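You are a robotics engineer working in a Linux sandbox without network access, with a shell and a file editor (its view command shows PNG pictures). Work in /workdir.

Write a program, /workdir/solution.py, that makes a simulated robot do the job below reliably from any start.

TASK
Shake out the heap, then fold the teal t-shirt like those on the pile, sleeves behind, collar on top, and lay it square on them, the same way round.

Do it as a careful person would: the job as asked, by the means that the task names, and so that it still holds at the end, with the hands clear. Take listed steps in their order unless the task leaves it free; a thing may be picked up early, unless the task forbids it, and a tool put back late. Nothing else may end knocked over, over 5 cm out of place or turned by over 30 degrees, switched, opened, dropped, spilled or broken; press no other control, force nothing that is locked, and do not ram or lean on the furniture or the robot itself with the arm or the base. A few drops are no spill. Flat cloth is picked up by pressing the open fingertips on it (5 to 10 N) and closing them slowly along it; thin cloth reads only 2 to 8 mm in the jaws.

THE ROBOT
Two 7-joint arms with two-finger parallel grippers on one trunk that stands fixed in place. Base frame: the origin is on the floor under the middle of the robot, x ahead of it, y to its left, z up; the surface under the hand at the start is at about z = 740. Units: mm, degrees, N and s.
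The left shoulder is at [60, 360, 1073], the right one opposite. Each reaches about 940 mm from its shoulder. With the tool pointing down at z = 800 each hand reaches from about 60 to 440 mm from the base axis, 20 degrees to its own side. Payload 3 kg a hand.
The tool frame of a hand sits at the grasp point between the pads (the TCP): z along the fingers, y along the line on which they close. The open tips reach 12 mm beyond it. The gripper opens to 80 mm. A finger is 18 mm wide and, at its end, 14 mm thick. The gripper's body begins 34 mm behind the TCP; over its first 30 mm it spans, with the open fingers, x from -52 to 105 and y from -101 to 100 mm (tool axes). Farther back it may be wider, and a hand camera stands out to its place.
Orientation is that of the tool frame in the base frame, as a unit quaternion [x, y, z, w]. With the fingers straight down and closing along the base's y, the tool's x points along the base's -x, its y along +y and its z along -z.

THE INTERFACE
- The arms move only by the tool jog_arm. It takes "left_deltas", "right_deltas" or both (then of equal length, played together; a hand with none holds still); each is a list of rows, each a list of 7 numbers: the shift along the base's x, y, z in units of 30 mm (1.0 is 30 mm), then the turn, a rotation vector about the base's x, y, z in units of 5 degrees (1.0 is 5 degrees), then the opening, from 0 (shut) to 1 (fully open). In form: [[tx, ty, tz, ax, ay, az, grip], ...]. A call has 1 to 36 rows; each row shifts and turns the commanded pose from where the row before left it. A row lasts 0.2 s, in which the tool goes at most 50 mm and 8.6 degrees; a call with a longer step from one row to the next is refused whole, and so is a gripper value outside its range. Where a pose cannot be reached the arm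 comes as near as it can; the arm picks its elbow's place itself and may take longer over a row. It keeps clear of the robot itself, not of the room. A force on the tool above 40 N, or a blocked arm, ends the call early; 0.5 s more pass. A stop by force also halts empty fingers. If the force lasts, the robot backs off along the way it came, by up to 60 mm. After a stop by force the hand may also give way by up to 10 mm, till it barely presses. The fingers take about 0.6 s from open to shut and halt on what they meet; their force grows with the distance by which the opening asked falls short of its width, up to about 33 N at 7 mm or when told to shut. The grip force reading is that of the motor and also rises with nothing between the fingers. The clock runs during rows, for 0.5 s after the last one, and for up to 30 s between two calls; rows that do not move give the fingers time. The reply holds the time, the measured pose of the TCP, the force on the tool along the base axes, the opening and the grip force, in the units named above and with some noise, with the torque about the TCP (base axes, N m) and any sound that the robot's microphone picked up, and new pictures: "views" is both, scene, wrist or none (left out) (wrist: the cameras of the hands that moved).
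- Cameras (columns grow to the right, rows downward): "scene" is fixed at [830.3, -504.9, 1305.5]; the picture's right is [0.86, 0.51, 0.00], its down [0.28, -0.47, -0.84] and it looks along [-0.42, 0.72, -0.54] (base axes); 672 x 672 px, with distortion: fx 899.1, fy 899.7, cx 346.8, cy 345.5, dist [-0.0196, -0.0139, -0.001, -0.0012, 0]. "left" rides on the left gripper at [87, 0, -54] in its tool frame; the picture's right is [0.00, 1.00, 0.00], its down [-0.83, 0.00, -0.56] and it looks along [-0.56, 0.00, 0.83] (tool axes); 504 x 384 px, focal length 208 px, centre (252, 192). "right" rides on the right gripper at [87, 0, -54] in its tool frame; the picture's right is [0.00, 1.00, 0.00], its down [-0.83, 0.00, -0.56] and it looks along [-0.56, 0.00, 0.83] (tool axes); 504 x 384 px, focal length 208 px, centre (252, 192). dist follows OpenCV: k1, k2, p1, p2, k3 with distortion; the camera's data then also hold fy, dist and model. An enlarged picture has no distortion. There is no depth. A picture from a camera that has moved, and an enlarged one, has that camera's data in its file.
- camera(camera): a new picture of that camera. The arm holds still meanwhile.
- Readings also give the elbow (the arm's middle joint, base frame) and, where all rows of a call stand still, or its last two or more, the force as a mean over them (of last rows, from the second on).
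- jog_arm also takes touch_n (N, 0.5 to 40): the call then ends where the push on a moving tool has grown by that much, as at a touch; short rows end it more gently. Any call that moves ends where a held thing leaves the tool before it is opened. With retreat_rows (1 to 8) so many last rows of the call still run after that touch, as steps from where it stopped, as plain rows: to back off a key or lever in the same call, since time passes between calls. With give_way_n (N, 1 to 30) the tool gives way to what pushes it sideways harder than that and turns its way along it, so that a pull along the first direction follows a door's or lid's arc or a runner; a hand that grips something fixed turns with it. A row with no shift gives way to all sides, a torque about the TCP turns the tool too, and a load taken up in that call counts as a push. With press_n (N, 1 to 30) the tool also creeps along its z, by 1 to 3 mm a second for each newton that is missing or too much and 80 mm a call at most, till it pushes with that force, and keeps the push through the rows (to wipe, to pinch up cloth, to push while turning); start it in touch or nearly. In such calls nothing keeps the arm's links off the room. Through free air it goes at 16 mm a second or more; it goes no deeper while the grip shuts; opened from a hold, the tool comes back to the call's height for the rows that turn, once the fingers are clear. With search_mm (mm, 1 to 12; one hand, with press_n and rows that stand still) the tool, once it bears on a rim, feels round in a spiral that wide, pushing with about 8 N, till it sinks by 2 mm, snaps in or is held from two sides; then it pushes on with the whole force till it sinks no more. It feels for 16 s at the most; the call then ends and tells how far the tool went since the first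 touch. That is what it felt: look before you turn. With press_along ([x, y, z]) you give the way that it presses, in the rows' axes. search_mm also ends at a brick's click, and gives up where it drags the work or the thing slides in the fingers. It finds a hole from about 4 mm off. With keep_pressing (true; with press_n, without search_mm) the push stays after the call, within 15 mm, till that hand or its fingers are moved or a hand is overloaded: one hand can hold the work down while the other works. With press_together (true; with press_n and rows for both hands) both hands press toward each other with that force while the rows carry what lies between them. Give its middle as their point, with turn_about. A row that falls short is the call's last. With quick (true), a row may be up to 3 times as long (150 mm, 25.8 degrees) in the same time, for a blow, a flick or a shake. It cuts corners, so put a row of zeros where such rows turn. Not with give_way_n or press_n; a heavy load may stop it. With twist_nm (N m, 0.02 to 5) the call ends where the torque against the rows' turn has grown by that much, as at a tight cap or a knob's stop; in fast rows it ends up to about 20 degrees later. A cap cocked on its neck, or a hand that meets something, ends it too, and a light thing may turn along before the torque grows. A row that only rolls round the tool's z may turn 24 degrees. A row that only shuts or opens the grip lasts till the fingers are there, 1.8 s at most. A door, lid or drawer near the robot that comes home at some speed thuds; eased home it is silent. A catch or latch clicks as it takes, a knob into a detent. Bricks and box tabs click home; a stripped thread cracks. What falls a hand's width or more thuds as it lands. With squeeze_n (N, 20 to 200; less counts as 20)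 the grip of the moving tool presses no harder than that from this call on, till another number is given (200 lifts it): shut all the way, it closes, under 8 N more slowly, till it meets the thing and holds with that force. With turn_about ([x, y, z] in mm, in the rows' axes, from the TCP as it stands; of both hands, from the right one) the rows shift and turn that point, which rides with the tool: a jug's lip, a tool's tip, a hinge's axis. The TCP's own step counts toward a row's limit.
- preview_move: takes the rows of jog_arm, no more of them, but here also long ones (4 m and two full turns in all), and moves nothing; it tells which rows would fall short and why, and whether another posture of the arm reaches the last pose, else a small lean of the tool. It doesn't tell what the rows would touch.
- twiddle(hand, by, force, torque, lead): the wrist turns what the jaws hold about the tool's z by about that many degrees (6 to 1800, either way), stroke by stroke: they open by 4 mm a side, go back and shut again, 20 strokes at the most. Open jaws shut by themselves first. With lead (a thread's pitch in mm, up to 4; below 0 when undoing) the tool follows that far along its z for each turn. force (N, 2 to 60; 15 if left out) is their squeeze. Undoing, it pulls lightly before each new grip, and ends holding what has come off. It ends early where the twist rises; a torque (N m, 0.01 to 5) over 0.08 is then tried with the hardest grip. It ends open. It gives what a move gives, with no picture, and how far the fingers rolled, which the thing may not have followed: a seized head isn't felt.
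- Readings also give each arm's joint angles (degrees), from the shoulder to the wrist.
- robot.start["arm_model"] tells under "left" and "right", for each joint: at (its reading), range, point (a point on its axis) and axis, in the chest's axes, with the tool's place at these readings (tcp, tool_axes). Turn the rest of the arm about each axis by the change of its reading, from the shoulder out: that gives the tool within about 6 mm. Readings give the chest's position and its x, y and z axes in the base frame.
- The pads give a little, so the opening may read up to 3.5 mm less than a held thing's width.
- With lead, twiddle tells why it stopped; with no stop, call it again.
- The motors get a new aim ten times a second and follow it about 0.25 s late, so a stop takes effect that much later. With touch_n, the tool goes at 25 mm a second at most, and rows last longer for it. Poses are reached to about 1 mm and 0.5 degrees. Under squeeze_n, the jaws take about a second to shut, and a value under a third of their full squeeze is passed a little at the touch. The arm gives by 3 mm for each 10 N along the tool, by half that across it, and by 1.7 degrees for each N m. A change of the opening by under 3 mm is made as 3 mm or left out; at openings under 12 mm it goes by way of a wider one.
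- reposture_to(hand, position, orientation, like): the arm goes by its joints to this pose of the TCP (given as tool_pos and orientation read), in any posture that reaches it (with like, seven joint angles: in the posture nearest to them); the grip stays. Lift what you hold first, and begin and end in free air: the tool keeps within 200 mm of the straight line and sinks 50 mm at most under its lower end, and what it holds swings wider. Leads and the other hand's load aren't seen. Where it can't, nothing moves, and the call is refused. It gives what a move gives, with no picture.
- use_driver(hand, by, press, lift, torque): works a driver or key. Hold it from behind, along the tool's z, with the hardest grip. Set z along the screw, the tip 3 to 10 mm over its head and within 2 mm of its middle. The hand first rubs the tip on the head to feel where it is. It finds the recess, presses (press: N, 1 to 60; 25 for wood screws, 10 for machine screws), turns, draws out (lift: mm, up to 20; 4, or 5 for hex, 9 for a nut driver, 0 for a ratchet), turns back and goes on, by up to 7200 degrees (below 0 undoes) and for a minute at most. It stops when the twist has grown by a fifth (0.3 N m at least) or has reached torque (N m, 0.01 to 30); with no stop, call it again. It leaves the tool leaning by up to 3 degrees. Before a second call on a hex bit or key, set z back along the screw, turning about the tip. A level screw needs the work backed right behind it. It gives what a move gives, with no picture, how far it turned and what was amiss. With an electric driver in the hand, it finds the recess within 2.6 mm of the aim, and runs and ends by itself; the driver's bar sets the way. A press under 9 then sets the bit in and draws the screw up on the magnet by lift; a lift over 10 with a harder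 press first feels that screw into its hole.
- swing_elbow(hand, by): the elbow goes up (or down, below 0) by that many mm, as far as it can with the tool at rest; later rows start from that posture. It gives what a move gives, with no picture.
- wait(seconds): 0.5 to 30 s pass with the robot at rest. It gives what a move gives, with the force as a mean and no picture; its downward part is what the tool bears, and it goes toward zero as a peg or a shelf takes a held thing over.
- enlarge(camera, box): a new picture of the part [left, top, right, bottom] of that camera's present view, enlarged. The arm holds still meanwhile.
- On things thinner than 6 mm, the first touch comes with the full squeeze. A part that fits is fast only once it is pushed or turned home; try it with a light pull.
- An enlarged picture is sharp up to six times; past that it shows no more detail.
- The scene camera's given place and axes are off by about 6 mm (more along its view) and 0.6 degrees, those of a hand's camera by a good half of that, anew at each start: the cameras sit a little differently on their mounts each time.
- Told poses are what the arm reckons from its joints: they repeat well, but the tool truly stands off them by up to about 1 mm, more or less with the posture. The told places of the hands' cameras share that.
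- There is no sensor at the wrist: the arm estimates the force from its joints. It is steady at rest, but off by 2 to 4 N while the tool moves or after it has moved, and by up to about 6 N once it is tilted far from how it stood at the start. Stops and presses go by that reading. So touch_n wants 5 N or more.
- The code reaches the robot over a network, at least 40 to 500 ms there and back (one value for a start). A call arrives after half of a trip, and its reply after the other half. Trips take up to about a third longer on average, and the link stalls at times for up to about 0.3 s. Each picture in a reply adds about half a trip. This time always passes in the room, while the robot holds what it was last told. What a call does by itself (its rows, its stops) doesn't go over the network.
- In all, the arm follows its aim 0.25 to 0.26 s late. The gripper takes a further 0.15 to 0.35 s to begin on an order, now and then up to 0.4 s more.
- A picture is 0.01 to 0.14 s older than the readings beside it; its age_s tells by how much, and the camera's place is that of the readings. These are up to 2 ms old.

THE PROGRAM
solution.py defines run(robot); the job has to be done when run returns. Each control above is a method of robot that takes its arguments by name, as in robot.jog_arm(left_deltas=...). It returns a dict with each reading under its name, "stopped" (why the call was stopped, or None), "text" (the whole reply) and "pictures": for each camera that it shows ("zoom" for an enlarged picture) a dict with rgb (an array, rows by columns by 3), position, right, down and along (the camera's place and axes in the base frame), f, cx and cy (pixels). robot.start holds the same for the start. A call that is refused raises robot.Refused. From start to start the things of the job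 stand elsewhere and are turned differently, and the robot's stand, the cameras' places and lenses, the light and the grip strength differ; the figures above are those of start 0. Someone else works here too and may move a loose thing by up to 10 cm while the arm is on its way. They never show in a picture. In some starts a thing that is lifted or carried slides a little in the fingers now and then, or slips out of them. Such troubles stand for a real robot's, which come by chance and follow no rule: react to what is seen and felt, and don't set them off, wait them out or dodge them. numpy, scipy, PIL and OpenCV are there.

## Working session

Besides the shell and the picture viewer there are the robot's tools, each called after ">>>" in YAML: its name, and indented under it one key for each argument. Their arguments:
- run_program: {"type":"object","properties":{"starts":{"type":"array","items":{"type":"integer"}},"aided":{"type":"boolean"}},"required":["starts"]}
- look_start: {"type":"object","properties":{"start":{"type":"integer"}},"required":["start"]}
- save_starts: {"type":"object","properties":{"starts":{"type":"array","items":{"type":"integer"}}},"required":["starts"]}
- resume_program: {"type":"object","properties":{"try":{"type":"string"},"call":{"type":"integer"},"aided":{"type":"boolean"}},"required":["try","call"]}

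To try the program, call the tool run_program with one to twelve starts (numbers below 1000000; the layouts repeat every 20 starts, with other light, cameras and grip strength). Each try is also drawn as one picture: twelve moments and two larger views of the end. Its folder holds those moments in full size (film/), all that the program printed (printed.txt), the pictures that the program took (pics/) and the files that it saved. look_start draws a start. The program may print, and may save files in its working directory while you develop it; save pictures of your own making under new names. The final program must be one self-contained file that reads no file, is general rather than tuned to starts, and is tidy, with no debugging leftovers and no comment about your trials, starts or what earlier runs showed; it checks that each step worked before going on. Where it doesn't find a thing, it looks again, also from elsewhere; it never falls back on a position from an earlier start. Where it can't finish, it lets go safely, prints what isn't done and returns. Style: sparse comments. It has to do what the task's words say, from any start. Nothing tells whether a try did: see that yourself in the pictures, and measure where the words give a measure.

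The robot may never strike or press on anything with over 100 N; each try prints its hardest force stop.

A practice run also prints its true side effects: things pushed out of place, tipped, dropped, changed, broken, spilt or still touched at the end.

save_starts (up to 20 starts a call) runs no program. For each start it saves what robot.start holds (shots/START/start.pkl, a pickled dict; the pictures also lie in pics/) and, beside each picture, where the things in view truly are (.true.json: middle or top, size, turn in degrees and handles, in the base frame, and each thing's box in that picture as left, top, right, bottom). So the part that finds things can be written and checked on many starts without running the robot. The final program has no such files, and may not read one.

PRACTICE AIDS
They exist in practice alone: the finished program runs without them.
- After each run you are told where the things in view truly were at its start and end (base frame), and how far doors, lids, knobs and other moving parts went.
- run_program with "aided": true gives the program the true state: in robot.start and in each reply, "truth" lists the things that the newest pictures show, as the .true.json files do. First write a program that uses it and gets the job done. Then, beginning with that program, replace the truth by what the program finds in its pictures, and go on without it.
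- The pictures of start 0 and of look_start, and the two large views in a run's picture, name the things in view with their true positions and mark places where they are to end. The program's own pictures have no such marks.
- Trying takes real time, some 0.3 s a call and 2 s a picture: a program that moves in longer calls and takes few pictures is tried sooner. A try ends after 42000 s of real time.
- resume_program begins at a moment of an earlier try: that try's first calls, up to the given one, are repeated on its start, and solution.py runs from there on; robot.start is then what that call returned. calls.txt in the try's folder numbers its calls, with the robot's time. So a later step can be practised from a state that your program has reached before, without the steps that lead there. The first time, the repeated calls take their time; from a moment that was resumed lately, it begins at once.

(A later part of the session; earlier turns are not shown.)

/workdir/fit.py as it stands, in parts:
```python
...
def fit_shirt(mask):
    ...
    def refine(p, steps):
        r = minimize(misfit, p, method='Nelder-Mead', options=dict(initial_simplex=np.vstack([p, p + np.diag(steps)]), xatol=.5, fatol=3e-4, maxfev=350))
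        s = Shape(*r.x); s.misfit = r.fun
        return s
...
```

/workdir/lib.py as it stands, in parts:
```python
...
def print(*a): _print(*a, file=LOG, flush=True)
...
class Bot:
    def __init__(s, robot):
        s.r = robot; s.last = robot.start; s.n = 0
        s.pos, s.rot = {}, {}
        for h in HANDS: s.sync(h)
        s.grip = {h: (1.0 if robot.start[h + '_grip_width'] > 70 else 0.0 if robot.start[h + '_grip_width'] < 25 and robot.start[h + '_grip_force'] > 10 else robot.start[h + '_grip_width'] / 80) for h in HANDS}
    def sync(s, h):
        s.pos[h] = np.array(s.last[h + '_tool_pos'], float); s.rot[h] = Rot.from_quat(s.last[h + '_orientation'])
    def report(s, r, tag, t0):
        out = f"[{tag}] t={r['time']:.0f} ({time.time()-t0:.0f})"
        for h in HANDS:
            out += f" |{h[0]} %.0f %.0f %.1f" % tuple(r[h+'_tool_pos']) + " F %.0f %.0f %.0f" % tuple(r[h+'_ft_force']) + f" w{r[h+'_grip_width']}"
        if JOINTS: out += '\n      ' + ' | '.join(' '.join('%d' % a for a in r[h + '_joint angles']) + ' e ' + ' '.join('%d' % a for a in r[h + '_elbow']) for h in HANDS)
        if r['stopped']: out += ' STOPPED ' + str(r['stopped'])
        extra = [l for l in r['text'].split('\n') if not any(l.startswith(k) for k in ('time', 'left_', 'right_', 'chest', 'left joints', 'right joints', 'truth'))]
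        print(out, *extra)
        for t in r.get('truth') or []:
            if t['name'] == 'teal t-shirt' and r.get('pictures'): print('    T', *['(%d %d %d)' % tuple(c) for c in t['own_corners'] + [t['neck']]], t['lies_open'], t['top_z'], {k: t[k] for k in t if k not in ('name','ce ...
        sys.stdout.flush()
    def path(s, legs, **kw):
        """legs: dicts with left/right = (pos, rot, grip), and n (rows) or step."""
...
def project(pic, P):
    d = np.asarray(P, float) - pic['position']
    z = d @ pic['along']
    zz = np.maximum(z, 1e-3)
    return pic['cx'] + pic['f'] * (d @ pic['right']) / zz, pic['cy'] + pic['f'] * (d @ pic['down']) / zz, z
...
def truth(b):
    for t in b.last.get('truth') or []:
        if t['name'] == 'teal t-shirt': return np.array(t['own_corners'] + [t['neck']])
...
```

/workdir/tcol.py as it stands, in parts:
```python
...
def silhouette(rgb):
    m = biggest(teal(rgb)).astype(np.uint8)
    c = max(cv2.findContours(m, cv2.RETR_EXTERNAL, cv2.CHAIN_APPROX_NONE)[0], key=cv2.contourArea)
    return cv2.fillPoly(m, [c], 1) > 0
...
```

```bash
cd /workdir && cat > core.py <<'E'
"""Shake out a heaped teal t-shirt, fold it like those on the pile and lay it on them."""
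import cv2
import numpy as np
from scipy.optimize import minimize
from scipy.spatial.transform import Rotation


def V(*values):
    return np.array(values, float)


def unit(v):
    return v / np.linalg.norm(v)


def along(degrees):
    return V(np.cos(np.radians(degrees)), np.sin(np.radians(degrees)))


def heading(v):
    return np.degrees(np.arctan2(v[1], v[0]))


def perp(v):
    return V(-v[1], v[0])


def wrap(angle, middle, period=360):
    return middle + (angle - middle + period / 2) % period - period / 2


def dist(points, point):
    return np.linalg.norm(points - point, axis=-1)


class Trouble(Exception):
    """A step did not work, so the scene has to be looked at again."""


# ---------------------------------------------------------------- the workplace and the hands

HANDS = ('left', 'right')
SIGN = {'left': 1, 'right': -1}
TABLE, NEAR_EDGE, LEFT_EDGE = 740.0, 262.0, 115.0
LANE = -90.0  # y of the strip of table that both hands reach
X, Y = V(1, 0), V(0, 1)
DOWN = Rotation.from_quat([0, 1, 0, 0])
CAMERA = V(87, 0, -54)
HULL = np.array([(x, y, z) for x in (-52, 0, 35) for y in range(-101, 102, 20) for z in (-34, -64)]
                + [(x, y, -34) for x in (70, 105) for y in (-25, 0, 25)]
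                + [(x, y, 12) for x in (-9, 9) for y in (-38, 0, 38)], float)


def pose(xy, z, yaw=0.0, lean=(0, 0), grip=1.0):
    """A hand's place, its turn, the degrees its fingers point toward x and y, and its opening."""
    return V(*xy, z, yaw, *lean, grip)


def moved(p, by=(0, 0), up=0.0, grip=None):
    return pose(p[:2] + by, p[2] + up, p[3], p[4:6], p[6] if grip is None else grip)


def leaning(lean):
    return Rotation.from_rotvec(np.radians([lean[1], -lean[0], 0]))


def attitude(p):
    return leaning(p[4:6]) * Rotation.from_euler('z', p[3], degrees=True) * DOWN


def hull(p):
    return p[:3] + attitude(p).apply(HULL)


def outward(hand, xy):
    return xy - V(60, 360 * SIGN[hand])


def easy_yaw(hand, xy):
    """The middle of the wrist's range at this place."""
    return heading(outward(hand, xy)) - 45 * SIGN[hand]


def reaches(hand, p):
    wrist = p[:3] - attitude(p).apply([0, 0, 210])
    return 300 < np.linalg.norm(outward(hand, wrist[:2])) < 780 and abs(p[3] - easy_yaw(hand, p[:2])) < 150


def looking_down(xy, z, tilt=0.0):
    p = pose(xy, z, 0, (tilt - 34, 0))
    p[:3] -= attitude(p).apply(CAMERA)
    return p


HOME = {'left': pose((560, 300), 1080), 'right': looking_down((520, -100), 1240, 12.5)}
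HOME_JOINTS = {'left': [7, -2, 0, 118, 0, 60, 7], 'right': [22, 18, 0, 80, 8, 96, 24]}


class Arms:
    def __init__(self, robot):
        self.robot = robot
        self.at = {h: pose((0, 0), 0, grip=float(robot.start[h + '_grip_width'] > 20)) for h in HANDS}
        self.note(robot.start)

    def note(self, reply):
        self.reply = reply
        for h in HANDS:
            x, y, z = reply[h + '_tool_pos']
            turn = Rotation.from_quat(reply[h + '_orientation'])
            fingers = turn.apply([0, 0, 1])
            lean = fingers[:2] / (np.linalg.norm(fingers[:2]) + 1e-9) * np.degrees(np.arccos(min(1, -fingers[2])))
            yaw = np.degrees((leaning(lean).inv() * turn * DOWN.inv()).as_rotvec()[2])
            self.at[h] = pose((x, y), z, wrap(yaw, easy_yaw(h, V(x, y))), lean, self.at[h][6])

    def holds(self, hand):
        return self.at[hand][6] == 0 and self.reply[hand + '_grip_width'] > 0.6

    def move(self, *legs, views='none', **options):
        """Each leg gives poses by hand, and either its rows or its step in mm a row."""
        hands = [h for h in HANDS if any(h in leg for leg in legs)]
        track = [{h: self.at[h] for h in hands}]
        for leg in legs:
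            start = track[-1]
            change = {h: leg.get(h, start[h]) - start[h] for h in hands}
            count = leg.get('rows') or int(np.ceil(max(1, *(
                max(np.linalg.norm(d[:3]) / leg.get('step', 45), np.linalg.norm(d[3:6]) / 8) for d in change.values()))))
            track += [{h: start[h] + change[h] * ((k + 1) / count) for h in hands} for k in range(count)]
        for first in range(0, len(track) - 1, 36):
            part = track[first:first + 37]
            rows = {h + '_deltas': [
                [*((b[h] - a[h])[:3] / 30).tolist(),
                 *(np.degrees((attitude(b[h]) * attitude(a[h]).inv()).as_rotvec()) / 5).tolist(),
                 float(np.clip(b[h][6], 0, 1))] for a, b in zip(part, part[1:])] for h in hands}
            carrying = [h for h in hands if self.holds(h) and all(p[h][6] == 0 for p in part)]
            try:
                reply = self.robot.jog_arm(views=views if part[-1] is track[-1] else 'none', **rows, **options)
            except self.robot.Refused as refusal:
                raise Trouble(f'move refused: {refusal}')
            for h in hands:
                self.at[h] = part[-1][h]
            self.note(reply)
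            if reply['stopped']:
                raise Trouble(f"move stopped: {reply['stopped']}")
            for h in hands:
                miss = (self.at[h] - part[-1][h])[:2 if 'press_n' in options else 3]
                if np.linalg.norm(miss) > 14:
                    raise Trouble(f'the {h} hand fell short')
            for h in carrying:
                if not self.holds(h):
                    raise Trouble(f'the cloth slipped from the {h} hand')
        return reply

    def reposture(self, hand):
        p = HOME[hand]
        try:
            self.note(self.robot.reposture_to(hand=hand, position=p[:3].tolist(), like=HOME_JOINTS[hand],
                                              orientation=attitude(p).as_quat().tolist()))
        except self.robot.Refused:
            pass

    def home(self):
        self.move(HOME)
        for h in HANDS:
            if abs(self.reply[h + '_joint angles'][2]) > 22:
                self.reposture(h)

    def shake(self, hands, stroke):
        top = {h: self.at[h] for h in hands}
        low = {h: moved(p, up=-stroke) for h, p in top.items()}
        self.move(*[dict(leg, rows=1) for leg in (low, top) * 2], quick=True)


# ---------------------------------------------------------------- pictures

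CORNER = V(200, -900)  # top views have a pixel a millimetre, rows along x and columns along y
GRID = np.moveaxis(np.mgrid[:800, :1150], 0, -1) + CORNER
ON_TABLE = (GRID[..., 0] > NEAR_EDGE - 25) & (GRID[..., 1] < LEFT_EDGE + 45)


def project(picture, xy, z):
    d = np.concatenate([xy, np.full(xy.shape[:-1] + (1,), z)], -1) - picture['position']
    depth = np.maximum(d @ picture['along'], 1)
    return (picture['cx'] + picture['f'] * (d @ picture['right']) / depth,
            picture['cy'] + picture['f'] * (d @ picture['down']) / depth)


def top_view(picture, z, grid=GRID):
    u, v = project(picture, grid, z)
    return cv2.remap(picture['rgb'], u.astype('f'), v.astype('f'), cv2.INTER_CUBIC)


def teal(rgb):
    r, g, b = np.moveaxis(cv2.GaussianBlur(rgb.astype('f'), (0, 0), 0.8), -1, 0)
    return (g - r > 0.17 * (g + 8)) & (b - r > 0.08 * (g + 8))


def largest(mask):
    """The largest patch of a mask, with its holes filled."""
    mask = cv2.morphologyEx(mask.astype(np.uint8), cv2.MORPH_OPEN, np.ones((3, 3), np.uint8))
    rims = cv2.findContours(mask, cv2.RETR_EXTERNAL, cv2.CHAIN_APPROX_NONE)[0]
    patch = np.zeros_like(mask)
    if rims:
        cv2.fillPoly(patch, [max(rims, key=cv2.contourArea)], 1)
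    return patch > 0


def chroma(rgb):
    logs = np.log(cv2.GaussianBlur(rgb.astype('f'), (0, 0), 1.5) + 8)
    return np.dstack([logs[..., 0] - logs[..., 1], (logs[..., 2] - logs[..., 1]) / 2])


def top_of_pile(rgb):
    """The patch that has the colour of the middle of the largest other thing on the table."""
    seen = (GRID[..., 0] > NEAR_EDGE + 10) & (GRID[..., 1] < LEFT_EDGE - 10) & (rgb.max(2) > 25) & ~teal(rgb)
    colour = chroma(rgb)
    thing = largest(seen & (dist(colour, np.median(colour[seen], 0)) > 0.2))
    if thing.sum() < 15000:
        return np.zeros_like(thing)
    depth = cv2.distanceTransform(thing.astype(np.uint8), cv2.DIST_L2, 3)
    return largest(seen & (dist(colour, np.median(colour[depth > 0.7 * depth.max()], 0)) < 0.17))


def neckline(picture, z, collar, up):
    """How clearly the deep front neckline shows below this point."""
    v, u = np.mgrid[40:-120:-1, -110:111]
    patch = top_view(picture, z, collar + u[..., None] * perp(up) + v[..., None] * up)
    grey = np.log(patch.astype('f').sum(2) + 10)
    dark = np.clip(cv2.GaussianBlur(grey, (0, 0), 4) - cv2.GaussianBlur(grey, (0, 0), 1.2), -0.04, 0.04)
    t = np.linspace(-0.92, 0.92, 100)
    best = 0.0
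    for turn in range(-18, 19, 6):
        for width, depth in ((52, 52), (58, 46), (58, 54), (64, 48)):
            arc = np.outer(width * t, along(turn)) + np.outer(depth * np.abs(t) ** 2.3 - 65, along(turn + 90))
            around = np.array([dark[i - 24:i + 25, j - 24:j + 25] for i, j in np.int32(np.c_[40.5 - arc[:, 1], 110.5 + arc[:, 0]])])
            best = max(best, around.reshape(5, 20, 49, 49).mean(1).min(0).max() / 0.04)
    return best


class Box:
    """A frame on the table: u runs across a shirt and v toward its collar."""

    def __init__(self, origin, up):
        self.origin, self.up, self.side = origin, up, -perp(up)

    def local(self, xy):
        return (xy - self.origin) @ np.array([self.side, self.up]).T

    def world(self, uv):
        return self.origin + np.asarray(uv) @ np.array([self.side, self.up])


def rectangle(points, toward):
    """The frame, width and length of an oblong patch; v is the axis nearest to toward."""
    box = Box(points.mean(0), toward)
    for _ in range(3):
        u, v = box.local(points).T
        stations = np.linspace(*np.percentile(v, [14, 80]), 12)
        edges = np.array([(u[near].min(), u[near].max()) for near in np.abs(v - stations[:, None]) < 4])
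        slope, offset = np.polyfit(stations, edges.mean(1), 1)
        box = Box(box.world((offset, sum(np.percentile(v, [0.2, 99.8])) / 2)), unit(box.up + slope * box.side))
    return box, float(np.median(np.diff(edges))), float(np.ptp(np.percentile(v, [0.2, 99.8])))


# ---------------------------------------------------------------- the shirt's outline

HEM, ARMPIT, SHOULDER, COLLAR = V(159, 0), V(163, 256), V(138, 396), V(53, 440)
CUFF = V(195, 239), V(246, 324)
CELL = 5.0


def draw_pattern():
    """Layers: the body, the body with its sleeves, and where loose sleeves may lie."""
    half = [HEM, ARMPIT, SHOULDER, V(62, 428), COLLAR, V(0, 427)]
    layers = np.zeros((3, 600, 700), np.uint8)
    for s in (1, -1):
        for layer, outline in ((0, half + [V(0, 0)]), (1, half + [V(0, 0)]), (1, [ARMPIT, *CUFF, SHOULDER])):
            cv2.fillPoly(layers[layer], [np.int32(np.array(outline) * (s, 1) + (350, 80))], 1)
        cv2.circle(layers[2], (350 + s * 185, 390), 95, 1, -1)
    return cv2.resize(np.dstack(layers).astype('f'), None, fx=1 / CELL, fy=1 / CELL, interpolation=cv2.INTER_AREA)


PATTERN = draw_pattern()


class Shape(Box):
    """The pattern lying on the table, with at most one straight fold."""

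    def __init__(self, x, y, turn, fold_turn=90.0, fold_at=-500.0):
        super().__init__(V(x, y) - 220 * along(turn), along(turn))
        self.normal = along(fold_turn)
        self.offset = fold_at + 220 * self.normal[1]
        self.misfit = np.inf

    def depth(self, uv):
        return uv @ self.normal - self.offset

    def mirrored(self, uv):
        return uv - 2 * self.depth(uv) * self.normal

    def place(self, uv):
        return self.world(uv if self.depth(uv) > 0 else self.mirrored(uv))

    def is_bare(self, uv):
        """Whether the other side of the fold leaves this point of the pattern free."""
        column, row = np.int32((self.mirrored(uv) + (350, 80)) / CELL)
        return not (0 <= row < PATTERN.shape[0] and 0 <= column < PATTERN.shape[1] and PATTERN[row, column, 0] > 0.5)

    def draw(self, corner, n):
        axes, shift = np.array([self.side, self.up])[:, ::-1] * CELL, self.local(corner)
        flip = np.eye(2) - 2 * np.outer(self.normal, self.normal)
        parts = [cv2.warpAffine(PATTERN, np.c_[a, t + (348, 78)] / CELL, (n, n), flags=cv2.INTER_LINEAR | cv2.WARP_INVERSE_MAP)
                 for a, t in ((axes, shift), (flip @ axes, self.mirrored(shift)))]
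        gx, gy, base = np.float32([*(self.normal @ axes), self.depth(shift)]) / CELL
        k = np.arange(n, dtype='f')
        return np.maximum(*parts) * np.clip(gx * k + gy * k[:, None] + base + 0.5, 0, 1)[..., None]


class View:
    """The shirt's silhouette as seen from above."""
    N = 128

    def __init__(self, picture, z):
        self.picture, self.z = picture, z
        self.mask = largest(teal(top_view(picture, z)) & ON_TABLE)
        self.points = GRID[self.mask]
        if len(self.points) < 4000:
            raise Trouble('the shirt is not in sight')
        self.centre = self.points.mean(0)
        self.corner = self.centre - CELL * self.N / 2
        row, column = self.corner - CORNER
        self.coarse = cv2.warpAffine(cv2.blur(self.mask.astype('f'), (5, 5)), np.float32([[CELL, 0, column], [0, CELL, row]]),
                                     (self.N, self.N), flags=cv2.INTER_LINEAR | cv2.WARP_INVERSE_MAP)
        self.area = len(self.points) / CELL ** 2

    def misfit(self, params):
        body, whole, loose = np.moveaxis(Shape(*params).draw(self.corner, self.N), -1, 0)
        wrong = np.abs(self.coarse - whole) * (1 - 0.7 * loose * (1 - body))
        return float(wrong.sum() + self.area - self.coarse.sum()) / self.area

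    def refine(self, *params):
        simplex = np.vstack([params, params + np.diag([10, 10, 5, 5, 10][:len(params)])])
        result = minimize(self.misfit, params, method='Nelder-Mead',
                          options=dict(initial_simplex=simplex, xatol=0.5, fatol=3e-4, maxfev=350))
        shape = Shape(*result.x)
        shape.misfit = result.fun
        return shape

    def fit_flat(self):
        turns = sorted(range(0, 360, 10), key=lambda turn: self.misfit((*self.centre, turn)))
        return min((self.refine(*self.centre, turn) for turn in turns[:3]), key=lambda s: s.misfit)

    def fit_folded(self):
        """Tries every fold of the pattern along each long edge of the silhouette."""
        rim = cv2.approxPolyDP(cv2.convexHull(self.points.astype('f')), 14, True)[:, 0].astype(float)
        edges = sorted(zip(rim, np.roll(rim, -1, 0)), key=lambda e: -dist(*e))[:4]
        inward = [heading(perp(b - a) * np.sign(perp(b - a) @ (self.centre - a))) for a, b in edges]
        cells = (np.moveaxis(np.mgrid[:self.N, :self.N], 0, -1) - self.N / 2) * CELL
        seeds = []
        for fold in [(turn, at) for turn in range(0, 360, 10) for at in range(-200, 21, 20)]:
            whole = Shape(0, 0, 0, *fold).draw(cells[0, 0], self.N)[..., 1]
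            if 0.8 < whole.sum() / self.area < 1.3:
                a, b = np.tensordot(whole, cells, 2) / whole.sum()
                for turn in np.array(inward) - fold[0] + 90:
                    seeds.append((*(self.centre - a * along(turn) - b * along(turn + 90)), turn, *fold))
        shapes = [self.refine(*seed) for seed in sorted(seeds, key=self.misfit)[:4]]
        return min(shapes + [Shape(0, 0, 0)], key=lambda s: s.misfit)

    def near(self, point, radius):
        return self.points[dist(self.points, point) < radius]

    def edge(self, point, out, reach=45):
        """Where a line through the point leaves the cloth."""
        d = self.near(point, reach) - point
        d = d[np.abs(d @ perp(out)) < 5]
        if not len(d):
            raise Trouble('no cloth where its edge should be')
        return point + out * (d @ out).max()


class Pile(Box):
    def __init__(self, box, width, length, top):
        super().__init__(box.origin, box.up)
        self.width, self.length, self.top = width, length, top

    def covers(self, xy, margin):
        return (np.abs(self.local(xy)) < V(self.width, self.length) / 2 + margin).all(-1)

    def is_clear(self, p):
        points = hull(p)
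        return not (self.covers(points[:, :2], 16) & (points[:, 2] < self.top + 8)).any()

    def above(self, p):
        """The pose, raised as far as it takes to clear the pile."""
        while not self.is_clear(p):
            p = moved(p, up=3)
        return p

    def left_edge(self):
        return max(self.world((u * self.width / 2, v * self.length / 2))[1] for u in (1, -1) for v in (1, -1))


# ---------------------------------------------------------------- the job

class Job:
    def __init__(self, robot):
        self.robot, self.arms = robot, Arms(robot)
        self.pile = None
        self.tried = []

    def picture(self, hand='right'):
        return self.robot.camera(camera=hand)['pictures'][hand]

    def enlarged(self, picture, points, z):
        """An enlarged picture of these points, from the right hand's present view."""
        u, v = project(picture, points, z)
        box = np.clip([u.min() - 8, v.min() - 8, u.max() + 8, v.max() + 8], 0, picture['rgb'].shape[1::-1] * 2)
        try:
            return self.robot.enlarge(camera='right', box=[int(c) for c in box])['pictures']['zoom']
        except self.robot.Refused:
            return picture

    def view(self, z):
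        picture = self.picture()
        view = View(self.enlarged(picture, View(picture, z).points, z), z)
        view.wide = picture
        return view

    def look(self, z=TABLE + 4):
        self.arms.home()
        for place in ((480, -450), (700, -250), None):
            try:
                view = self.view(z)
                if dist(view.centre, self.arms.at['right'][:2]) < 260 or place is None:
                    return view
                place = np.clip(view.centre, (440, -600), (700, -100))
            except Trouble:
                if place is None:
                    raise
            self.arms.move({'right': looking_down(place, 1220, 8)})

    def shows_front(self, view, collar, up):
        square = collar - 35 * up + 130 * np.array([X, -X, Y, -Y])
        return neckline(self.enlarged(view.wide, square, view.z), view.z, collar, up) > 0.55

    def find_pile(self):
        """Measures the top shirt of the pile; its height is the one at which two views agree."""
        for place in ((480, -500), (480, -100), (650, -650), (700, -300)):
            self.arms.move({'right': looking_down(place, 1200)})
            points = GRID[top_of_pile(top_view(self.picture(), TABLE + 45))]
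            if len(points) > 15000:
                break
        else:
            raise Trouble('the pile is not in sight')
        pictures, middles = [], []
        for side in (-1, 1):
            self.arms.move({'right': looking_down(points.mean(0) + side * 55 * Y, 1140)})
            pictures.append(self.picture())
            middles.append(GRID[top_of_pile(top_view(pictures[-1], TABLE + 45))].mean(0))
        a, b = (np.array(p['position']) for p in pictures)
        top = a[2] - (a[2] - TABLE - 45) / (1 - (middles[1] - middles[0])[1] / (b - a)[1])
        points = GRID[top_of_pile(top_view(pictures[1], top))]
        if len(points) < 15000 or not TABLE < top < TABLE + 150:
            raise Trouble('the pile could not be measured')
        zoom = self.enlarged(pictures[1], points + 0.3 * (points - points.mean(0)), top)
        box, width, length = rectangle(points, np.linalg.eigh(np.cov(points.T))[1][:, 1])
        ends = [neckline(zoom, top, box.origin + up * (length / 2 - 10), up) for up in (box.up, -box.up)]
        self.ends = ends
        box, width, length = rectangle(points, box.up * np.sign(ends[0] - ends[1]))
        self.pile = Pile(box, width, length, top)

    # ------------------------------------------------------------ taking hold

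    def grip_pose(self, hand, point, closings, opening=40):
        """A pose on the cloth that the hand reaches and that clears the pile, or None."""
        z = (self.pile.top if self.pile.covers(point, -10) else TABLE) + 15
        for closing in closings:
            own = heading(outward(hand, point)) - 30 * SIGN[hand]
            first = wrap(heading(closing) + 90, own, 180)
            for tilt in (0, 8, -8, 16, 24):
                for yaw in (first, first - 180 * np.sign(first - easy_yaw(hand, point))):
                    p = pose(point, z, yaw, -tilt * along(yaw), opening / 80)
                    if reaches(hand, p) and self.pile.is_clear(p):
                        return p
        return None

    def pinch(self, grips, view=None, slides=None, thickness=6):
        """Presses the open fingertips on the cloth and closes them, sliding as they close."""
        arms = self.arms
        if any(p is None for p in grips.values()):
            raise Trouble('the cloth is out of reach')
        over = {h: moved(p, up=max(45, min(125, arms.at[h][2] - p[2]))) for h, p in grips.items()}
        reply = arms.move(over, views='wrist' if view else 'none')
        for h, p in grips.items() if view else ():
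            disc = dist(GRID, p[:2]) < 45
            now = teal(top_view(reply['pictures'][h], view.z))[disc]
            if np.mean(now != view.mask[disc]) > 0.3:
                raise Trouble('the shirt is no longer where it was')
        arms.move({h: moved(p, up=thickness + 22) for h, p in grips.items()},
                  dict({h: moved(p, up=thickness) for h, p in grips.items()}, step=12))
        arms.move(dict({h: arms.at[h] for h in grips}, rows=2 + thickness // 4), press_n=7)
        slides = slides or {h: 4 * along(p[3]) for h, p in grips.items()}
        arms.move(dict({h: moved(arms.at[h], slides[h], grip=0) for h in grips}, rows=7), press_n=7)
        for h in grips:
            if not arms.holds(h):
                raise Trouble(f'the {h} hand caught no cloth')

    def graspable(self, points):
        inside = (points[:, 0] > NEAR_EDGE + 12) & (points[:, 1] < LEFT_EDGE - 12)
        return points[inside & (self.pile.covers(points, -25) | ~self.pile.covers(points, 28))]

    def tip_grip(self, hand, view, points, out):
        """A grip just inside the farthest of these points, closing across the way out or along it."""
        points = self.graspable(points)
        while len(points) > 200:
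            tip = points[np.argmax(points @ out)]
            p = self.grip_pose(hand, points[dist(points, tip) < 30].mean(0), (perp(out), out))
            if p is not None:
                return p
            points = points[points @ out < tip @ out - 12]
        return None

    def let_go(self, away=None):
        """Opens the hands, wipes the held edge flat and rises."""
        opened = {h: moved(p, grip=0.35) for h, p in self.arms.at.items() if p[6] == 0}
        wiped = {h: self.pile.above(moved(p, (0, 0) if away is None else away, 6)) for h, p in opened.items()}
        self.arms.move(dict(opened, rows=1), dict(wiped, step=14), {h: moved(p, up=45) for h, p in wiped.items()})

    def rise(self, hands, by=110):
        """Goes up, and outward where the arm is folded tight."""
        legs = {}
        for h in hands:
            p = self.arms.at[h]
            out = outward(h, p[:2])
            legs[h] = moved(p, unit(out) * np.clip(400 - np.linalg.norm(out), 0, 90), by)
        self.arms.move(legs)

    # ------------------------------------------------------------ shaking out

    def lay(self, grips, length, away, end, height):
        """Shakes the shirt out between both hands and draws it down onto the table."""
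        arms = self.arms
        span = grips['left'][:2] - grips['right'][:2]
        turn, half = 90 - heading(span), np.linalg.norm(span) / 2
        limit = self.pile.left_edge() + 45
        fits = min(half, (LEFT_EDGE + 35 - limit) / 2)
        lane = max(LANE + min(0, 205 - half), limit + fits)

        def both(x, z, lean, half=fits, step=40):
            return dict({h: self.pile.above(pose((x, lane + SIGN[h] * half), z, p[3] + turn, (lean, 0), 0))
                         for h, p in grips.items()}, step=step)

        top = TABLE + length
        arms.move({h: moved(arms.at[h], up=50) for h in HANDS}, both(540, top + 150, 10, half))
        arms.shake(HANDS, 130)
        s = 1 if away else -1
        start, lean = (290, -15) if away else (770, 35)
        arms.move(both(start, top + 50, lean), {'rows': 3}, both(start + 38 * s, top + 10, lean),
                  both(end - 25 * s, height + 22, 11 * s), both(end, height, 12 * s, step=25))
        self.let_go(30 * s * X)
        self.rise(HANDS)

    def hang(self, grip, view):
        """Lifts the shirt by one point and shakes it; returns its lowest point."""
        arms = self.arms
        watch = pose((520, 290), 915, -90, (0, -42))
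        arms.move({'left': watch, 'right': moved(grip, up=220)})
        self.pinch({'right': grip}, view, thickness=18)
        self.rise(['right'], 140)
        arms.move({'right': pose((520, -70), 1290, 0, (15, 0), 0)})
        arms.shake(['right'], 140)
        picture = arms.move({'left': watch, 'rows': 3}, views='wrist')['pictures']['left']
        v, u = np.nonzero(largest(teal(picture['rgb'])))
        rays = picture['along'] + np.outer((u - picture['cx']) / picture['f'], picture['right']) \
            + np.outer((v - picture['cy']) / picture['f'], picture['down'])
        points = picture['position'] + rays * ((-70 - picture['position'][1]) / rays[:, 1:2])
        if len(points) < 300 or points[:, 2].max() < 1020:
            raise Trouble('the shirt does not hang from the hand')
        return points[np.argmin(points[:, 2])]

    def shake_out(self, view):
        """Hangs the shirt from a tip, takes its lowest point with the other hand and spreads it."""
        arms = self.arms
        points = self.graspable(view.points)
        for old in self.tried[-2:]:
            points = points[dist(points, old) > 60]
        if len(points) < 500:
            points = view.points
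        tip = points[np.argmax(dist(points, view.centre))]
        self.tried.append(tip)
        grip = self.tip_grip('right', view, points, unit(tip - view.centre))
        for again in (True, True, False):
            if grip is None:
                raise Trouble('the shirt is out of reach')
            low = self.hang(grip, view)
            length = 1290 - low[2]
            x = np.clip(2 * 520 - low[0] - 40, 440, 560)
            touch = pose((x, -10), TABLE + length + 15, 0, (10, 0), 0)
            if length > 400 or not again:
                break
            arms.move({'right': moved(touch, 40 * Y), 'left': HOME['left']},
                      {'right': self.pile.above(pose((x, 30 - 0.8 * length), TABLE + 70, grip=0))})
            self.let_go()
            view = self.look()
            grip = self.tip_grip('right', view, view.points, Y)
        picture = arms.move({'right': touch}, {'right': pose((x, -245), TABLE + max(length - 170, 130), grip=0),
                                               'left': pose((500, 20), 1020, -90, (0, 22), 0.5), 'step': 35},
                            views='wrist')['pictures']['left']
        view = View(picture, TABLE + 4)
        grip = self.tip_grip('left', view, view.points, Y)
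        self.pinch({'left': grip})
        half = (length - 25) / 2
        self.lay({h: pose(SIGN[h] * half * Y, 0, 0 if h == 'right' else grip[3]) for h in HANDS}, 250, False, 385, 785)

    def sleeve_grips(self, view, shape):
        ends = [V(195 * s, 310) for s in (1, -1)]
        if not all(shape.is_bare(uv) for uv in ends):
            return None
        ends = sorted(map(shape.place, ends), key=lambda p: -p[1])
        out = unit(ends[0] - ends[1])
        grips = {h: self.tip_grip(h, view, view.near(p, 75), SIGN[h] * out) for h, p in zip(HANDS, ends)}
        if any(p is None for p in grips.values()) or grips['left'][1] - grips['right'][1] < 220:
            return None
        return grips

    def hem_grips(self, view, shape):
        """Grips across the hem at its two corners, and the way from the hem into the shirt."""
        corners = [V(145 * s, 15) for s in (1, -1)]
        depths = [shape.depth(uv) for uv in corners]
        if depths[0] * depths[1] < 900 or not all(shape.is_bare(uv) for uv in corners):
            return None
        inward = unit(shape.place(V(0, 20)) - shape.place(V(0, 10)))
        if abs(inward[0]) < 0.75:
            return None
        across, grips = perp(inward) * np.sign(inward[0]), {}
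        for h, corner in zip(HANDS, sorted(map(shape.place, corners), key=lambda p: -p[1])):
            side = view.edge(corner + 12 * inward, SIGN[h] * across)
            point = view.edge(side - 14 * SIGN[h] * across, -inward, 60) + 8 * inward
            grips[h] = self.grip_pose(h, point, [inward])
            if grips[h] is None or point[1] > LEFT_EDGE - 5:
                return None
        return grips, inward

    def spread(self):
        """Works toward a shirt that lies flat and face down in the lane, and returns its view and shape."""
        for _ in range(12):
            view = self.look()
            flat, folded = view.fit_flat(), view.fit_folded()
            is_flat = flat.misfit < min(0.065, folded.misfit + 0.025)
            shape = flat if is_flat else folded
            hem = self.hem_grips(view, shape) if shape.misfit < 0.085 else None
            sleeves = self.sleeve_grips(view, shape) if shape.misfit < 0.11 else None
            self.decided(view, shape, is_flat, hem, sleeves)
            if hem:
                grips, inward = hem
                collar = shape.place(V(0, 430))
                face_up = self.shows_front(view, collar, unit(collar - shape.place(V(0, 429))))
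                if shape.depth(V(0, 430)) * shape.depth(V(0, 0)) < 0:
                    face_up = not face_up
                if is_flat and not face_up and abs(inward[0]) > 0.97 and dist(shape.world((0, 220)), V(525, LANE)) < 45:
                    return view, shape
                self.pinch(grips, view, {h: 12 * inward for h in HANDS})
                away = (inward[0] < 0) != face_up
                self.lay({h: self.arms.at[h] for h in HANDS}, 420, away, 720 if away else 345, 763)
            elif sleeves:
                self.pinch(sleeves, view, thickness=12)
                self.lay({h: self.arms.at[h] for h in HANDS}, 320, False, 370, 775)
            else:
                self.shake_out(view)
        raise Trouble('the shirt would not lie flat')

    def decided(self, *args):
        pass

    # ------------------------------------------------------------ folding

    def carry_over(self, ends, heights):
        """Both hands swing what they hold over to the end poses."""
        legs = []
        for angle in np.linspace(0, np.pi, 11)[1:]:
            share = (1 - np.cos(angle)) / 2
            legs.append(dict({h: moved(self.arms.at[h] + share * (p - self.arms.at[h]), up=heights[h] * np.sin(angle))
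                              for h, p in ends.items()}, step=30))
        self.arms.move(*legs)

    def fold_side(self, view, shape, side, line):
        """Folds one side, with its sleeve, onto the back; line is the distance of the fold from the middle."""
        arms = self.arms
        out = side * shape.side
        own, other = HANDS if out[1] > 0 else HANDS[::-1]
        hem_hand, sleeve_hand = (own, other) if shape.up[0] < 0 else (other, own)
        hem_edge = view.edge(view.edge(shape.world((side * 140, 10)), -shape.up) + 16 * shape.up, out)
        grips = {hem_hand: self.grip_pose(hem_hand, hem_edge - 8 * out, [out, unit(out - 0.8 * shape.up)])}
        sleeve = shape.local(view.near(shape.world((side * 190, 340)), 60)) * (side, 1)
        reach = min(180, sleeve[:, 0].max() - 22)
        top_edge = view.edge(shape.world((side * reach, 350)), shape.up)
        grips[sleeve_hand] = self.grip_pose(sleeve_hand, top_edge - 10 * shape.up, [shape.up])
        if any(p is None for p in grips.values()):
            raise Trouble('the side of the shirt is out of reach')
        aside = pose((480, 200 * SIGN[other]), 870, grips[other][3], grip=0.5)
        arms.move({own: moved(grips[own], up=260), other: aside}, {other: moved(grips[other], up=62)})
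        closing = along(grips[hem_hand][3] + 90)
        self.pinch(grips, view, {hem_hand: -18 * closing * np.sign(closing @ out), sleeve_hand: -14 * shape.up})
        ends, heights = {}, {}
        for h, edge, beyond, z in ((hem_hand, hem_edge, 20, 768), (sleeve_hand, top_edge, 4, 772)):
            u = side * shape.local(edge)[0]
            target = 2 * (line + 4) - u + beyond
            p = arms.at[h]
            ends[h] = pose(p[:2] + out * (target - side * shape.local(p[:2])[0]), z, p[3], grip=0)
            heights[h] = 0.75 * (u - line - beyond)
        self.carry_over(ends, heights)
        self.let_go(-14 * out)
        arms.move({own: moved(arms.at[own], up=200)}, {other: aside})

    def fold_sides(self, view, shape):
        half = self.pile.width / 2 + 8
        side = int(np.sign(shape.side[1]))
        self.fold_side(view, shape, side, half)
        view = self.look(TABLE + 6)
        shape = view.refine(*shape.world((0, 220)), heading(shape.up), 90 + 90 * side, -half)
        self.decided(view, shape)
        if shape.misfit > 0.09:
            raise Trouble('the first side fold went wrong')
        self.fold_side(view, shape, -side, half)
        view = self.look(TABLE + 8)
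        strip, width, length = rectangle(view.points, shape.up)
        self.decided(view, width, length)
        if abs(width - 2 * half) > 25 or abs(length - COLLAR[1]) > 30:
            raise Trouble('the side folds went wrong')
        return view, strip, length

    def fold_length(self, view, strip, length):
        """Folds the hem up to the back of the collar."""
        arms = self.arms
        across = perp(strip.up) * np.sign(strip.up[0])
        grips = {}
        for h in HANDS:
            point = view.edge(strip.world((0, -length / 2)) + 73 * SIGN[h] * across, -strip.up) + 14 * strip.up
            grips[h] = pose(point, TABLE + 15, heading(across) - 90 - 90 * SIGN[h], -12 * SIGN[h] * across, 50 / 80)
        arms.move({h: moved(p, 70 * SIGN[h] * across + (540 - p[0]) * X / 4, 200) for h, p in grips.items()})
        self.pinch(grips, view, {h: 23 * strip.up for h in HANDS}, thickness=11)
        top = 2 * (self.pile.length + 12) - length
        ends = {h: pose(strip.world((0, length / 2 - top - 44)) + 73 * SIGN[h] * across, 784, p[3], p[4:6] - 15 * strip.up, 0)
                for h, p in grips.items()}
        self.carry_over(ends, {h: 150 for h in HANDS})
        self.let_go(25 * strip.up)
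        arms.move({h: moved(arms.at[h], 110 * SIGN[h] * across + (520 - arms.at[h][0]) * X / 2, 110) for h in HANDS})
        view = self.look(TABLE + 20)
        packet, width, length = rectangle(view.points, strip.up)
        self.decided(view, width, length)
        if abs(width - self.pile.width) > 35 or abs(length - self.pile.length) > 35:
            raise Trouble('the cross fold went wrong')
        return view, packet, length

    # ------------------------------------------------------------ stacking

    def stack(self, view, packet, length):
        """Lifts the folded shirt by its fold and draws it down onto the pile, turning it face up."""
        arms, pile = self.arms, self.pile
        point = view.edge(packet.world((0, -length / 2)), -packet.up) + 10 * packet.up
        yaw = wrap(heading(packet.up) + 90, 90, 180)
        grip = pose(point, TABLE + 18, yaw, 12 * packet.up, 60 / 80)
        arms.move({'right': moved(grip, up=200)})
        self.pinch({'right': grip}, view, {'right': 28 * packet.up}, thickness=18)
        p = arms.at['right']
        arms.move({'right': moved(p, 20 * packet.up, 60), 'step': 20},
                  {'right': pose(p[:2] + 80 * packet.up, p[2] + 180, yaw, grip=0), 'step': 25},
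                  {'right': pose(p[:2] + 80 * packet.up, 1070, yaw, grip=0), 'step': 25})
        yaw = wrap(yaw + heading(pile.up) - heading(-packet.up), easy_yaw('right', pile.origin))

        def over(v, height, lean, step):
            return {'right': pose(pile.world((0, v - pile.length / 2)), pile.top + height, yaw, lean * pile.up, 0), 'step': step}

        arms.move(over(pile.length + 50, 275, 15, 30), {'rows': 3})
        arms.move(over(pile.length + 50, 185, 15, 25), over(pile.length - 40, 165, 15, 18),
                  over(85, 95, 8, 18), over(28, 34, 0, 14))
        p = moved(arms.at['right'], grip=0.6)
        arms.move({'right': p, 'rows': 2}, {'right': moved(p, -26 * pile.up, 8), 'step': 10}, {'right': moved(p, up=110)})

    def inspect(self):
        self.arms.move({'right': looking_down(self.pile.origin, 1170)})
        view = self.view(self.pile.top + 16)
        self.decided(view)

    def work(self):
        self.find_pile()
        view, shape = self.spread()
        view, strip, length = self.fold_sides(view, shape)
        view, packet, length = self.fold_length(view, strip, length)
        self.stack(view, packet, length)
        self.inspect()
E
cat > dev.py <<'E'
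import os, sys, time, pickle, traceback
import numpy as np, cv2
import core
from core import *
LOG = open('log.txt', 'w')
def log(*a): print(*a, file=LOG, flush=True)
START = int(os.getcwd().split('start')[-1])
class Spy:
    def __init__(s, r): s.r = r; s.start = r.start; s.Refused = r.Refused; s.n = 0; s.truth = {}
    def __getattr__(s, name):
        def call(**k):
            t0 = time.time(); r = getattr(s.r, name)(**k); s.n += 1
            who = [f.name for f in traceback.extract_stack()[:-1] if f.filename.endswith('core.py') and f.name not in ('move', 'work', 'run')][-2:]
            out = f"{s.n} {'.'.join(who)} {name[:4]}"
            if 'left_tool_pos' in r and name not in ('camera', 'enlarge'):
                out += f" t={r['time']:.0f}({time.time()-t0:.0f})"
                for h in HANDS:
                    q = r[h + '_joint angles']
                    out += f" |%.0f %.0f %.0f" % tuple(r[h+'_tool_pos']) + " F%.0f" % np.linalg.norm(r[h+'_ft_force']) + f" w{r[h+'_grip_width']:.1f} q{q[2]:.0f},{q[3]:.0f}"
                if r['stopped']: out += ' STOPPED ' + str(r['stopped'])
                out += ' '.join(' ' + l for l in r['text'].split('\n') if not any(l.startswith(k) for k in ('time', 'left_', 'right_', 'chest', 'truth')))[:200]
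            for t in r.get('truth') or []:
                s.truth[t['name']] = t
                if t['name'] == 'teal t-shirt' and name == 'camera': out += ' T ' + ' '.join('(%d %d %d)' % tuple(c) for c in t['own_corners'] + [t['neck']]) + f" {t['lies_open']} top {t['top_z']}"
            log(out)
            return r
        return call
def legacy(picture, z):
    return top_view(picture, z)[:, 100:, ::-1].copy()
class DevJob(core.Job):
    k = 0
    def decided(s, view, *a):
        im = legacy(view.wide, view.z); z = legacy(view.picture, view.z); ok = cv2.erode((z.max(2) > 0).astype(np.uint8), np.ones((5, 5))) > 0; im[ok] = z[ok]
        cv2.imwrite(f'top{s.k:02d}.png', im)
        txt = []
        for x in a:
            if isinstance(x, Shape):
                txt.append('fit %.3f o=%d,%d up=%d fold %d %d' % (x.misfit, *x.origin, heading(x.up), heading(x.normal), x.offset))
                pickle.dump((x.origin, x.up, x.normal, x.offset, x.misfit), open(f'top{s.k:02d}.pkl', 'wb'))
            elif isinstance(x, (float, np.floating)): txt.append('%.1f' % x)
            elif isinstance(x, str): txt.append(x)
            else: txt.append(str(bool(x)))
        log(f'== top{s.k:02d} area {len(view.points)//1000}', *txt); s.k += 1
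    def shows_front(s, *a):
        r = super().shows_front(*a); log('== front', r); return r
    def hang(s, *a):
        r = super().hang(*a); log('== hang', r.round()); return r
    def find_pile(s):
        super().find_pile(); p = s.pile; t = s.robot.truth.get('folded orange t-shirt')
        log('== pile %.1f %.1f dir %.1f size %.1f %.1f top %.1f' % (*p.origin, heading(p.up), p.width, p.length, p.top), np.round(s.ends, 2), t and (t['centre'], t['yaw'] + 90))
def guard(f):
    try: f()
    except Exception: log(traceback.format_exc())
E
cat > solution.py <<'E'
import sys; sys.path.insert(0, '/workdir')
from dev import *
def run(robot):
    j = DevJob(Spy(robot))
    def f():
        j.arms.move({'left': HOME['left']})
        j.find_pile()
        v = j.look(); j.decided(v)
    guard(f)
E
python3 -c "import core; print(core.HOME)"
```

```text
{'left': array([5.60e+02, 3.00e+02, 1.08e+03, 0.00e+00, 0.00e+00, 0.00e+00,
       1.00e+00]), 'right': array([ 5.81155262e+02, -1.00000000e+02,  1.15787184e+03,  0.00000000e+00,
       -2.15000000e+01,  0.00000000e+00,  1.00000000e+00])}
```

>>> run_program:
  starts: [0,1,2,3,4,5,6,7,8,9,10,11]
  aided: true

```text
start 0: the program ran to its end; ended at 10 s after 11 calls; force stops 0; side effects: none; picture: runs/019_start0/film.png
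truly, at the start (base frame, mm): teal t-shirt middle [487.0, -159.0, 772.0], its own corners (two of the hem, then the upper outer ends) [[566.0, -155.0, 741.0], [494.0, -163.0, 741.0], [438.0, -61.0, 741.0], [542.0, -236.0, 741.0]], the middle of its top edge [403.0, -137.0, 745.0], 20% lying open
truly, at the end (base frame, mm): teal t-shirt middle [487.0, -159.0, 772.0], its own corners (two of the hem, then the upper outer ends) [[566.0, -155.0, 741.0], [494.0, -163.0, 741.0], [438.0, -61.0, 741.0], [542.0, -236.0, 741.0]], the middle of its top edge [403.0, -137.0, 745.0], 20% lying open

start 1: the program ran to its end; ended at 11 s after 11 calls; force stops 0; side effects: none; picture: runs/019_start1/film.png
truly, at the start (base frame, mm): teal t-shirt middle [487.0, -159.0, 772.0], its own corners (two of the hem, then the upper outer ends) [[566.0, -154.0, 741.0], [494.0, -163.0, 741.0], [438.0, -61.0, 741.0], [542.0, -236.0, 741.0]], the middle of its top edge [403.0, -137.0, 745.0], 20% lying open
truly, at the end (base frame, mm): teal t-shirt middle [487.0, -159.0, 772.0], its own corners (two of the hem, then the upper outer ends) [[566.0, -154.0, 741.0], [494.0, -163.0, 741.0], [438.0, -61.0, 741.0], [542.0, -236.0, 741.0]], the middle of its top edge [403.0, -137.0, 745.0], 20% lying open

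start 2: the program ran to its end; ended at 10 s after 11 calls; force stops 0; side effects: none; picture: runs/019_start2/film.png
truly, at the start (base frame, mm): teal t-shirt middle [493.0, -141.0, 772.0], its own corners (two of the hem, then the upper outer ends) [[414.0, -145.0, 741.0], [486.0, -137.0, 741.0], [542.0, -239.0, 741.0], [438.0, -64.0, 741.0]], the middle of its top edge [577.0, -163.0, 745.0], 20% lying open; folded orange t-shirt middle [464.0, -533.0, 779.0], turned -104.0 degrees; folded yellow t-shirt middle [471.0, -528.0, 758.0], turned -107.0 degrees; foam whipper leaflet middle [994.0, 430.0, 1193.0], turned -90.0 degrees; beige laundry board middle [470.0, -530.0, 744.0], turned -106.0 degrees
truly, at the end (base frame, mm): teal t-shirt middle [493.0, -141.0, 772.0], its own corners (two of the hem, then the upper outer ends) [[414.0, -145.0, 741.0], [486.0, -137.0, 741.0], [542.0, -239.0, 741.0], [438.0, -64.0, 741.0]], the middle of its top edge [577.0, -163.0, 745.0], 20% lying open; foam whipper leaflet middle [994.0, 430.0, 1193.0], turned -90.0 degrees

start 3: the program ran to its end; ended at 12 s after 11 calls; force stops 0; side effects: none; picture: runs/019_start3/film.png
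truly, at the start (base frame, mm): teal t-shirt middle [493.0, -141.0, 772.0], its own corners (two of the hem, then the upper outer ends) [[414.0, -145.0, 741.0], [486.0, -137.0, 741.0], [542.0, -239.0, 741.0], [438.0, -64.0, 741.0]], the middle of its top edge [577.0, -163.0, 745.0], 20% lying open; folded orange t-shirt middle [427.0, -494.0, 779.0], turned -93.0 degrees; folded yellow t-shirt middle [433.0, -488.0, 758.0], turned -95.0 degrees; beige laundry board middle [432.0, -490.0, 744.0], turned -94.0 degrees
truly, at the end (base frame, mm): teal t-shirt middle [493.0, -141.0, 772.0], its own corners (two of the hem, then the upper outer ends) [[414.0, -145.0, 741.0], [486.0, -137.0, 741.0], [542.0, -239.0, 741.0], [438.0, -64.0, 741.0]], the middle of its top edge [577.0, -163.0, 745.0], 20% lying open

start 4: the program ran to its end; ended at 12 s after 11 calls; force stops 0; side effects: none; picture: runs/019_start4/film.png
truly, at the start (base frame, mm): teal t-shirt middle [487.0, -159.0, 772.0], its own corners (two of the hem, then the upper outer ends) [[566.0, -154.0, 741.0], [494.0, -163.0, 741.0], [438.0, -61.0, 741.0], [542.0, -236.0, 741.0]], the middle of its top edge [403.0, -137.0, 745.0], 20% lying open; folded orange t-shirt middle [446.0, -605.0, 779.0], turned -105.0 degrees; folded yellow t-shirt middle [453.0, -601.0, 758.0], turned -108.0 degrees
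truly, at the end (base frame, mm): teal t-shirt middle [487.0, -159.0, 772.0], its own corners (two of the hem, then the upper outer ends) [[566.0, -154.0, 741.0], [494.0, -163.0, 741.0], [438.0, -61.0, 741.0], [542.0, -236.0, 741.0]], the middle of its top edge [403.0, -137.0, 745.0], 20% lying open

start 5: the program ran to its end; ended at 12 s after 11 calls; force stops 0; side effects: none; picture: runs/019_start5/film.png
truly, at the start (base frame, mm): teal t-shirt middle [493.0, -141.0, 772.0], its own corners (two of the hem, then the upper outer ends) [[414.0, -145.0, 741.0], [486.0, -137.0, 741.0], [542.0, -239.0, 741.0], [438.0, -64.0, 741.0]], the middle of its top edge [577.0, -163.0, 745.0], 20% lying open; folded orange t-shirt middle [468.0, -445.0, 779.0], turned -95.0 degrees; folded yellow t-shirt middle [474.0, -440.0, 758.0], turned -97.0 degrees; beige laundry board middle [473.0, -441.0, 744.0], turned -96.0 degrees
truly, at the end (base frame, mm): teal t-shirt middle [493.0, -141.0, 772.0], its own corners (two of the hem, then the upper outer ends) [[414.0, -145.0, 741.0], [486.0, -137.0, 741.0], [542.0, -239.0, 741.0], [438.0, -64.0, 741.0]], the middle of its top edge [577.0, -163.0, 745.0], 20% lying open

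start 6: the program ran to its end; ended at 10 s after 11 calls; force stops 0; side effects: none; picture: runs/019_start6/film.png
truly, at the start (base frame, mm): teal t-shirt middle [493.0, -141.0, 772.0], its own corners (two of the hem, then the upper outer ends) [[414.0, -145.0, 741.0], [486.0, -137.0, 741.0], [542.0, -239.0, 741.0], [438.0, -64.0, 741.0]], the middle of its top edge [577.0, -163.0, 745.0], 20% lying open
truly, at the end (base frame, mm): teal t-shirt middle [493.0, -141.0, 772.0], its own corners (two of the hem, then the upper outer ends) [[414.0, -145.0, 741.0], [486.0, -137.0, 741.0], [542.0, -239.0, 741.0], [438.0, -64.0, 741.0]], the middle of its top edge [577.0, -163.0, 745.0], 20% lying open

start 7: the program ran to its end; ended at 10 s after 11 calls; force stops 0; side effects: none; picture: runs/019_start7/film.png
truly, at the start (base frame, mm): teal t-shirt middle [487.0, -159.0, 772.0], its own corners (two of the hem, then the upper outer ends) [[566.0, -155.0, 741.0], [494.0, -163.0, 741.0], [438.0, -61.0, 741.0], [542.0, -236.0, 741.0]], the middle of its top edge [403.0, -137.0, 745.0], 20% lying open; folded orange t-shirt middle [463.0, -486.0, 779.0], turned -113.0 degrees; folded yellow t-shirt middle [471.0, -482.0, 758.0], turned -116.0 degrees; beige laundry board middle [470.0, -484.0, 744.0], turned -114.0 degrees
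truly, at the end (base frame, mm): teal t-shirt middle [487.0, -159.0, 772.0], its own corners (two of the hem, then the upper outer ends) [[566.0, -155.0, 741.0], [494.0, -163.0, 741.0], [438.0, -61.0, 741.0], [542.0, -236.0, 741.0]], the middle of its top edge [403.0, -137.0, 745.0], 20% lying open

start 8: the program ran to its end; ended at 10 s after 11 calls; force stops 0; side effects: none; picture: runs/019_start8/film.png
truly, at the start (base frame, mm): teal t-shirt middle [493.0, -141.0, 772.0], its own corners (two of the hem, then the upper outer ends) [[414.0, -145.0, 741.0], [486.0, -137.0, 741.0], [542.0, -239.0, 741.0], [438.0, -64.0, 741.0]], the middle of its top edge [577.0, -163.0, 745.0], 20% lying open
truly, at the end (base frame, mm): teal t-shirt middle [493.0, -141.0, 772.0], its own corners (two of the hem, then the upper outer ends) [[414.0, -145.0, 741.0], [486.0, -137.0, 741.0], [542.0, -239.0, 741.0], [438.0, -64.0, 741.0]], the middle of its top edge [577.0, -163.0, 745.0], 20% lying open

start 9: the program ran to its end; ended at 12 s after 11 calls; force stops 0; side effects: none; picture: runs/019_start9/film.png
truly, at the start (base frame, mm): teal t-shirt middle [493.0, -141.0, 772.0], its own corners (two of the hem, then the upper outer ends) [[414.0, -145.0, 741.0], [486.0, -137.0, 741.0], [542.0, -239.0, 741.0], [438.0, -64.0, 741.0]], the middle of its top edge [577.0, -163.0, 745.0], 20% lying open; folded orange t-shirt middle [467.0, -484.0, 779.0], turned -101.0 degrees; folded yellow t-shirt middle [473.0, -479.0, 758.0], turned -104.0 degrees; beige laundry board middle [473.0, -481.0, 744.0], turned -103.0 degrees
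truly, at the end (base frame, mm): teal t-shirt middle [493.0, -141.0, 772.0], its own corners (two of the hem, then the upper outer ends) [[414.0, -145.0, 741.0], [486.0, -137.0, 741.0], [542.0, -239.0, 741.0], [438.0, -64.0, 741.0]], the middle of its top edge [577.0, -163.0, 745.0], 20% lying open

start 10: the program ran to its end; ended at 12 s after 11 calls; force stops 0; side effects: none; picture: runs/019_start10/film.png
truly, at the start (base frame, mm): teal t-shirt middle [493.0, -141.0, 772.0], its own corners (two of the hem, then the upper outer ends) [[414.0, -145.0, 741.0], [486.0, -137.0, 741.0], [542.0, -239.0, 741.0], [438.0, -64.0, 741.0]], the middle of its top edge [577.0, -163.0, 745.0], 20% lying open
truly, at the end (base frame, mm): teal t-shirt middle [493.0, -141.0, 772.0], its own corners (two of the hem, then the upper outer ends) [[414.0, -145.0, 741.0], [486.0, -137.0, 741.0], [542.0, -239.0, 741.0], [438.0, -64.0, 741.0]], the middle of its top edge [577.0, -163.0, 745.0], 20% lying open

start 11: the program ran to its end; ended at 11 s after 11 calls; force stops 0; side effects: none; picture: runs/019_start11/film.png
truly, at the start (base frame, mm): teal t-shirt middle [493.0, -141.0, 772.0], its own corners (two of the hem, then the upper outer ends) [[414.0, -145.0, 741.0], [486.0, -137.0, 741.0], [542.0, -239.0, 741.0], [438.0, -64.0, 741.0]], the middle of its top edge [577.0, -163.0, 745.0], 20% lying open; folded orange t-shirt middle [454.0, -549.0, 779.0], turned -67.0 degrees; folded yellow t-shirt middle [457.0, -541.0, 758.0], turned -70.0 degrees; beige laundry board middle [457.0, -543.0, 744.0], turned -69.0 degrees; foam whipper leaflet middle [994.0, 430.0, 1193.0], turned -90.0 degrees
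truly, at the end (base frame, mm): teal t-shirt middle [493.0, -141.0, 772.0], its own corners (two of the hem, then the upper outer ends) [[414.0, -145.0, 741.0], [486.0, -137.0, 741.0], [542.0, -239.0, 741.0], [438.0, -64.0, 741.0]], the middle of its top edge [577.0, -163.0, 745.0], 20% lying open; foam whipper leaflet middle [994.0, 430.0, 1193.0], turned -90.0 degrees
```

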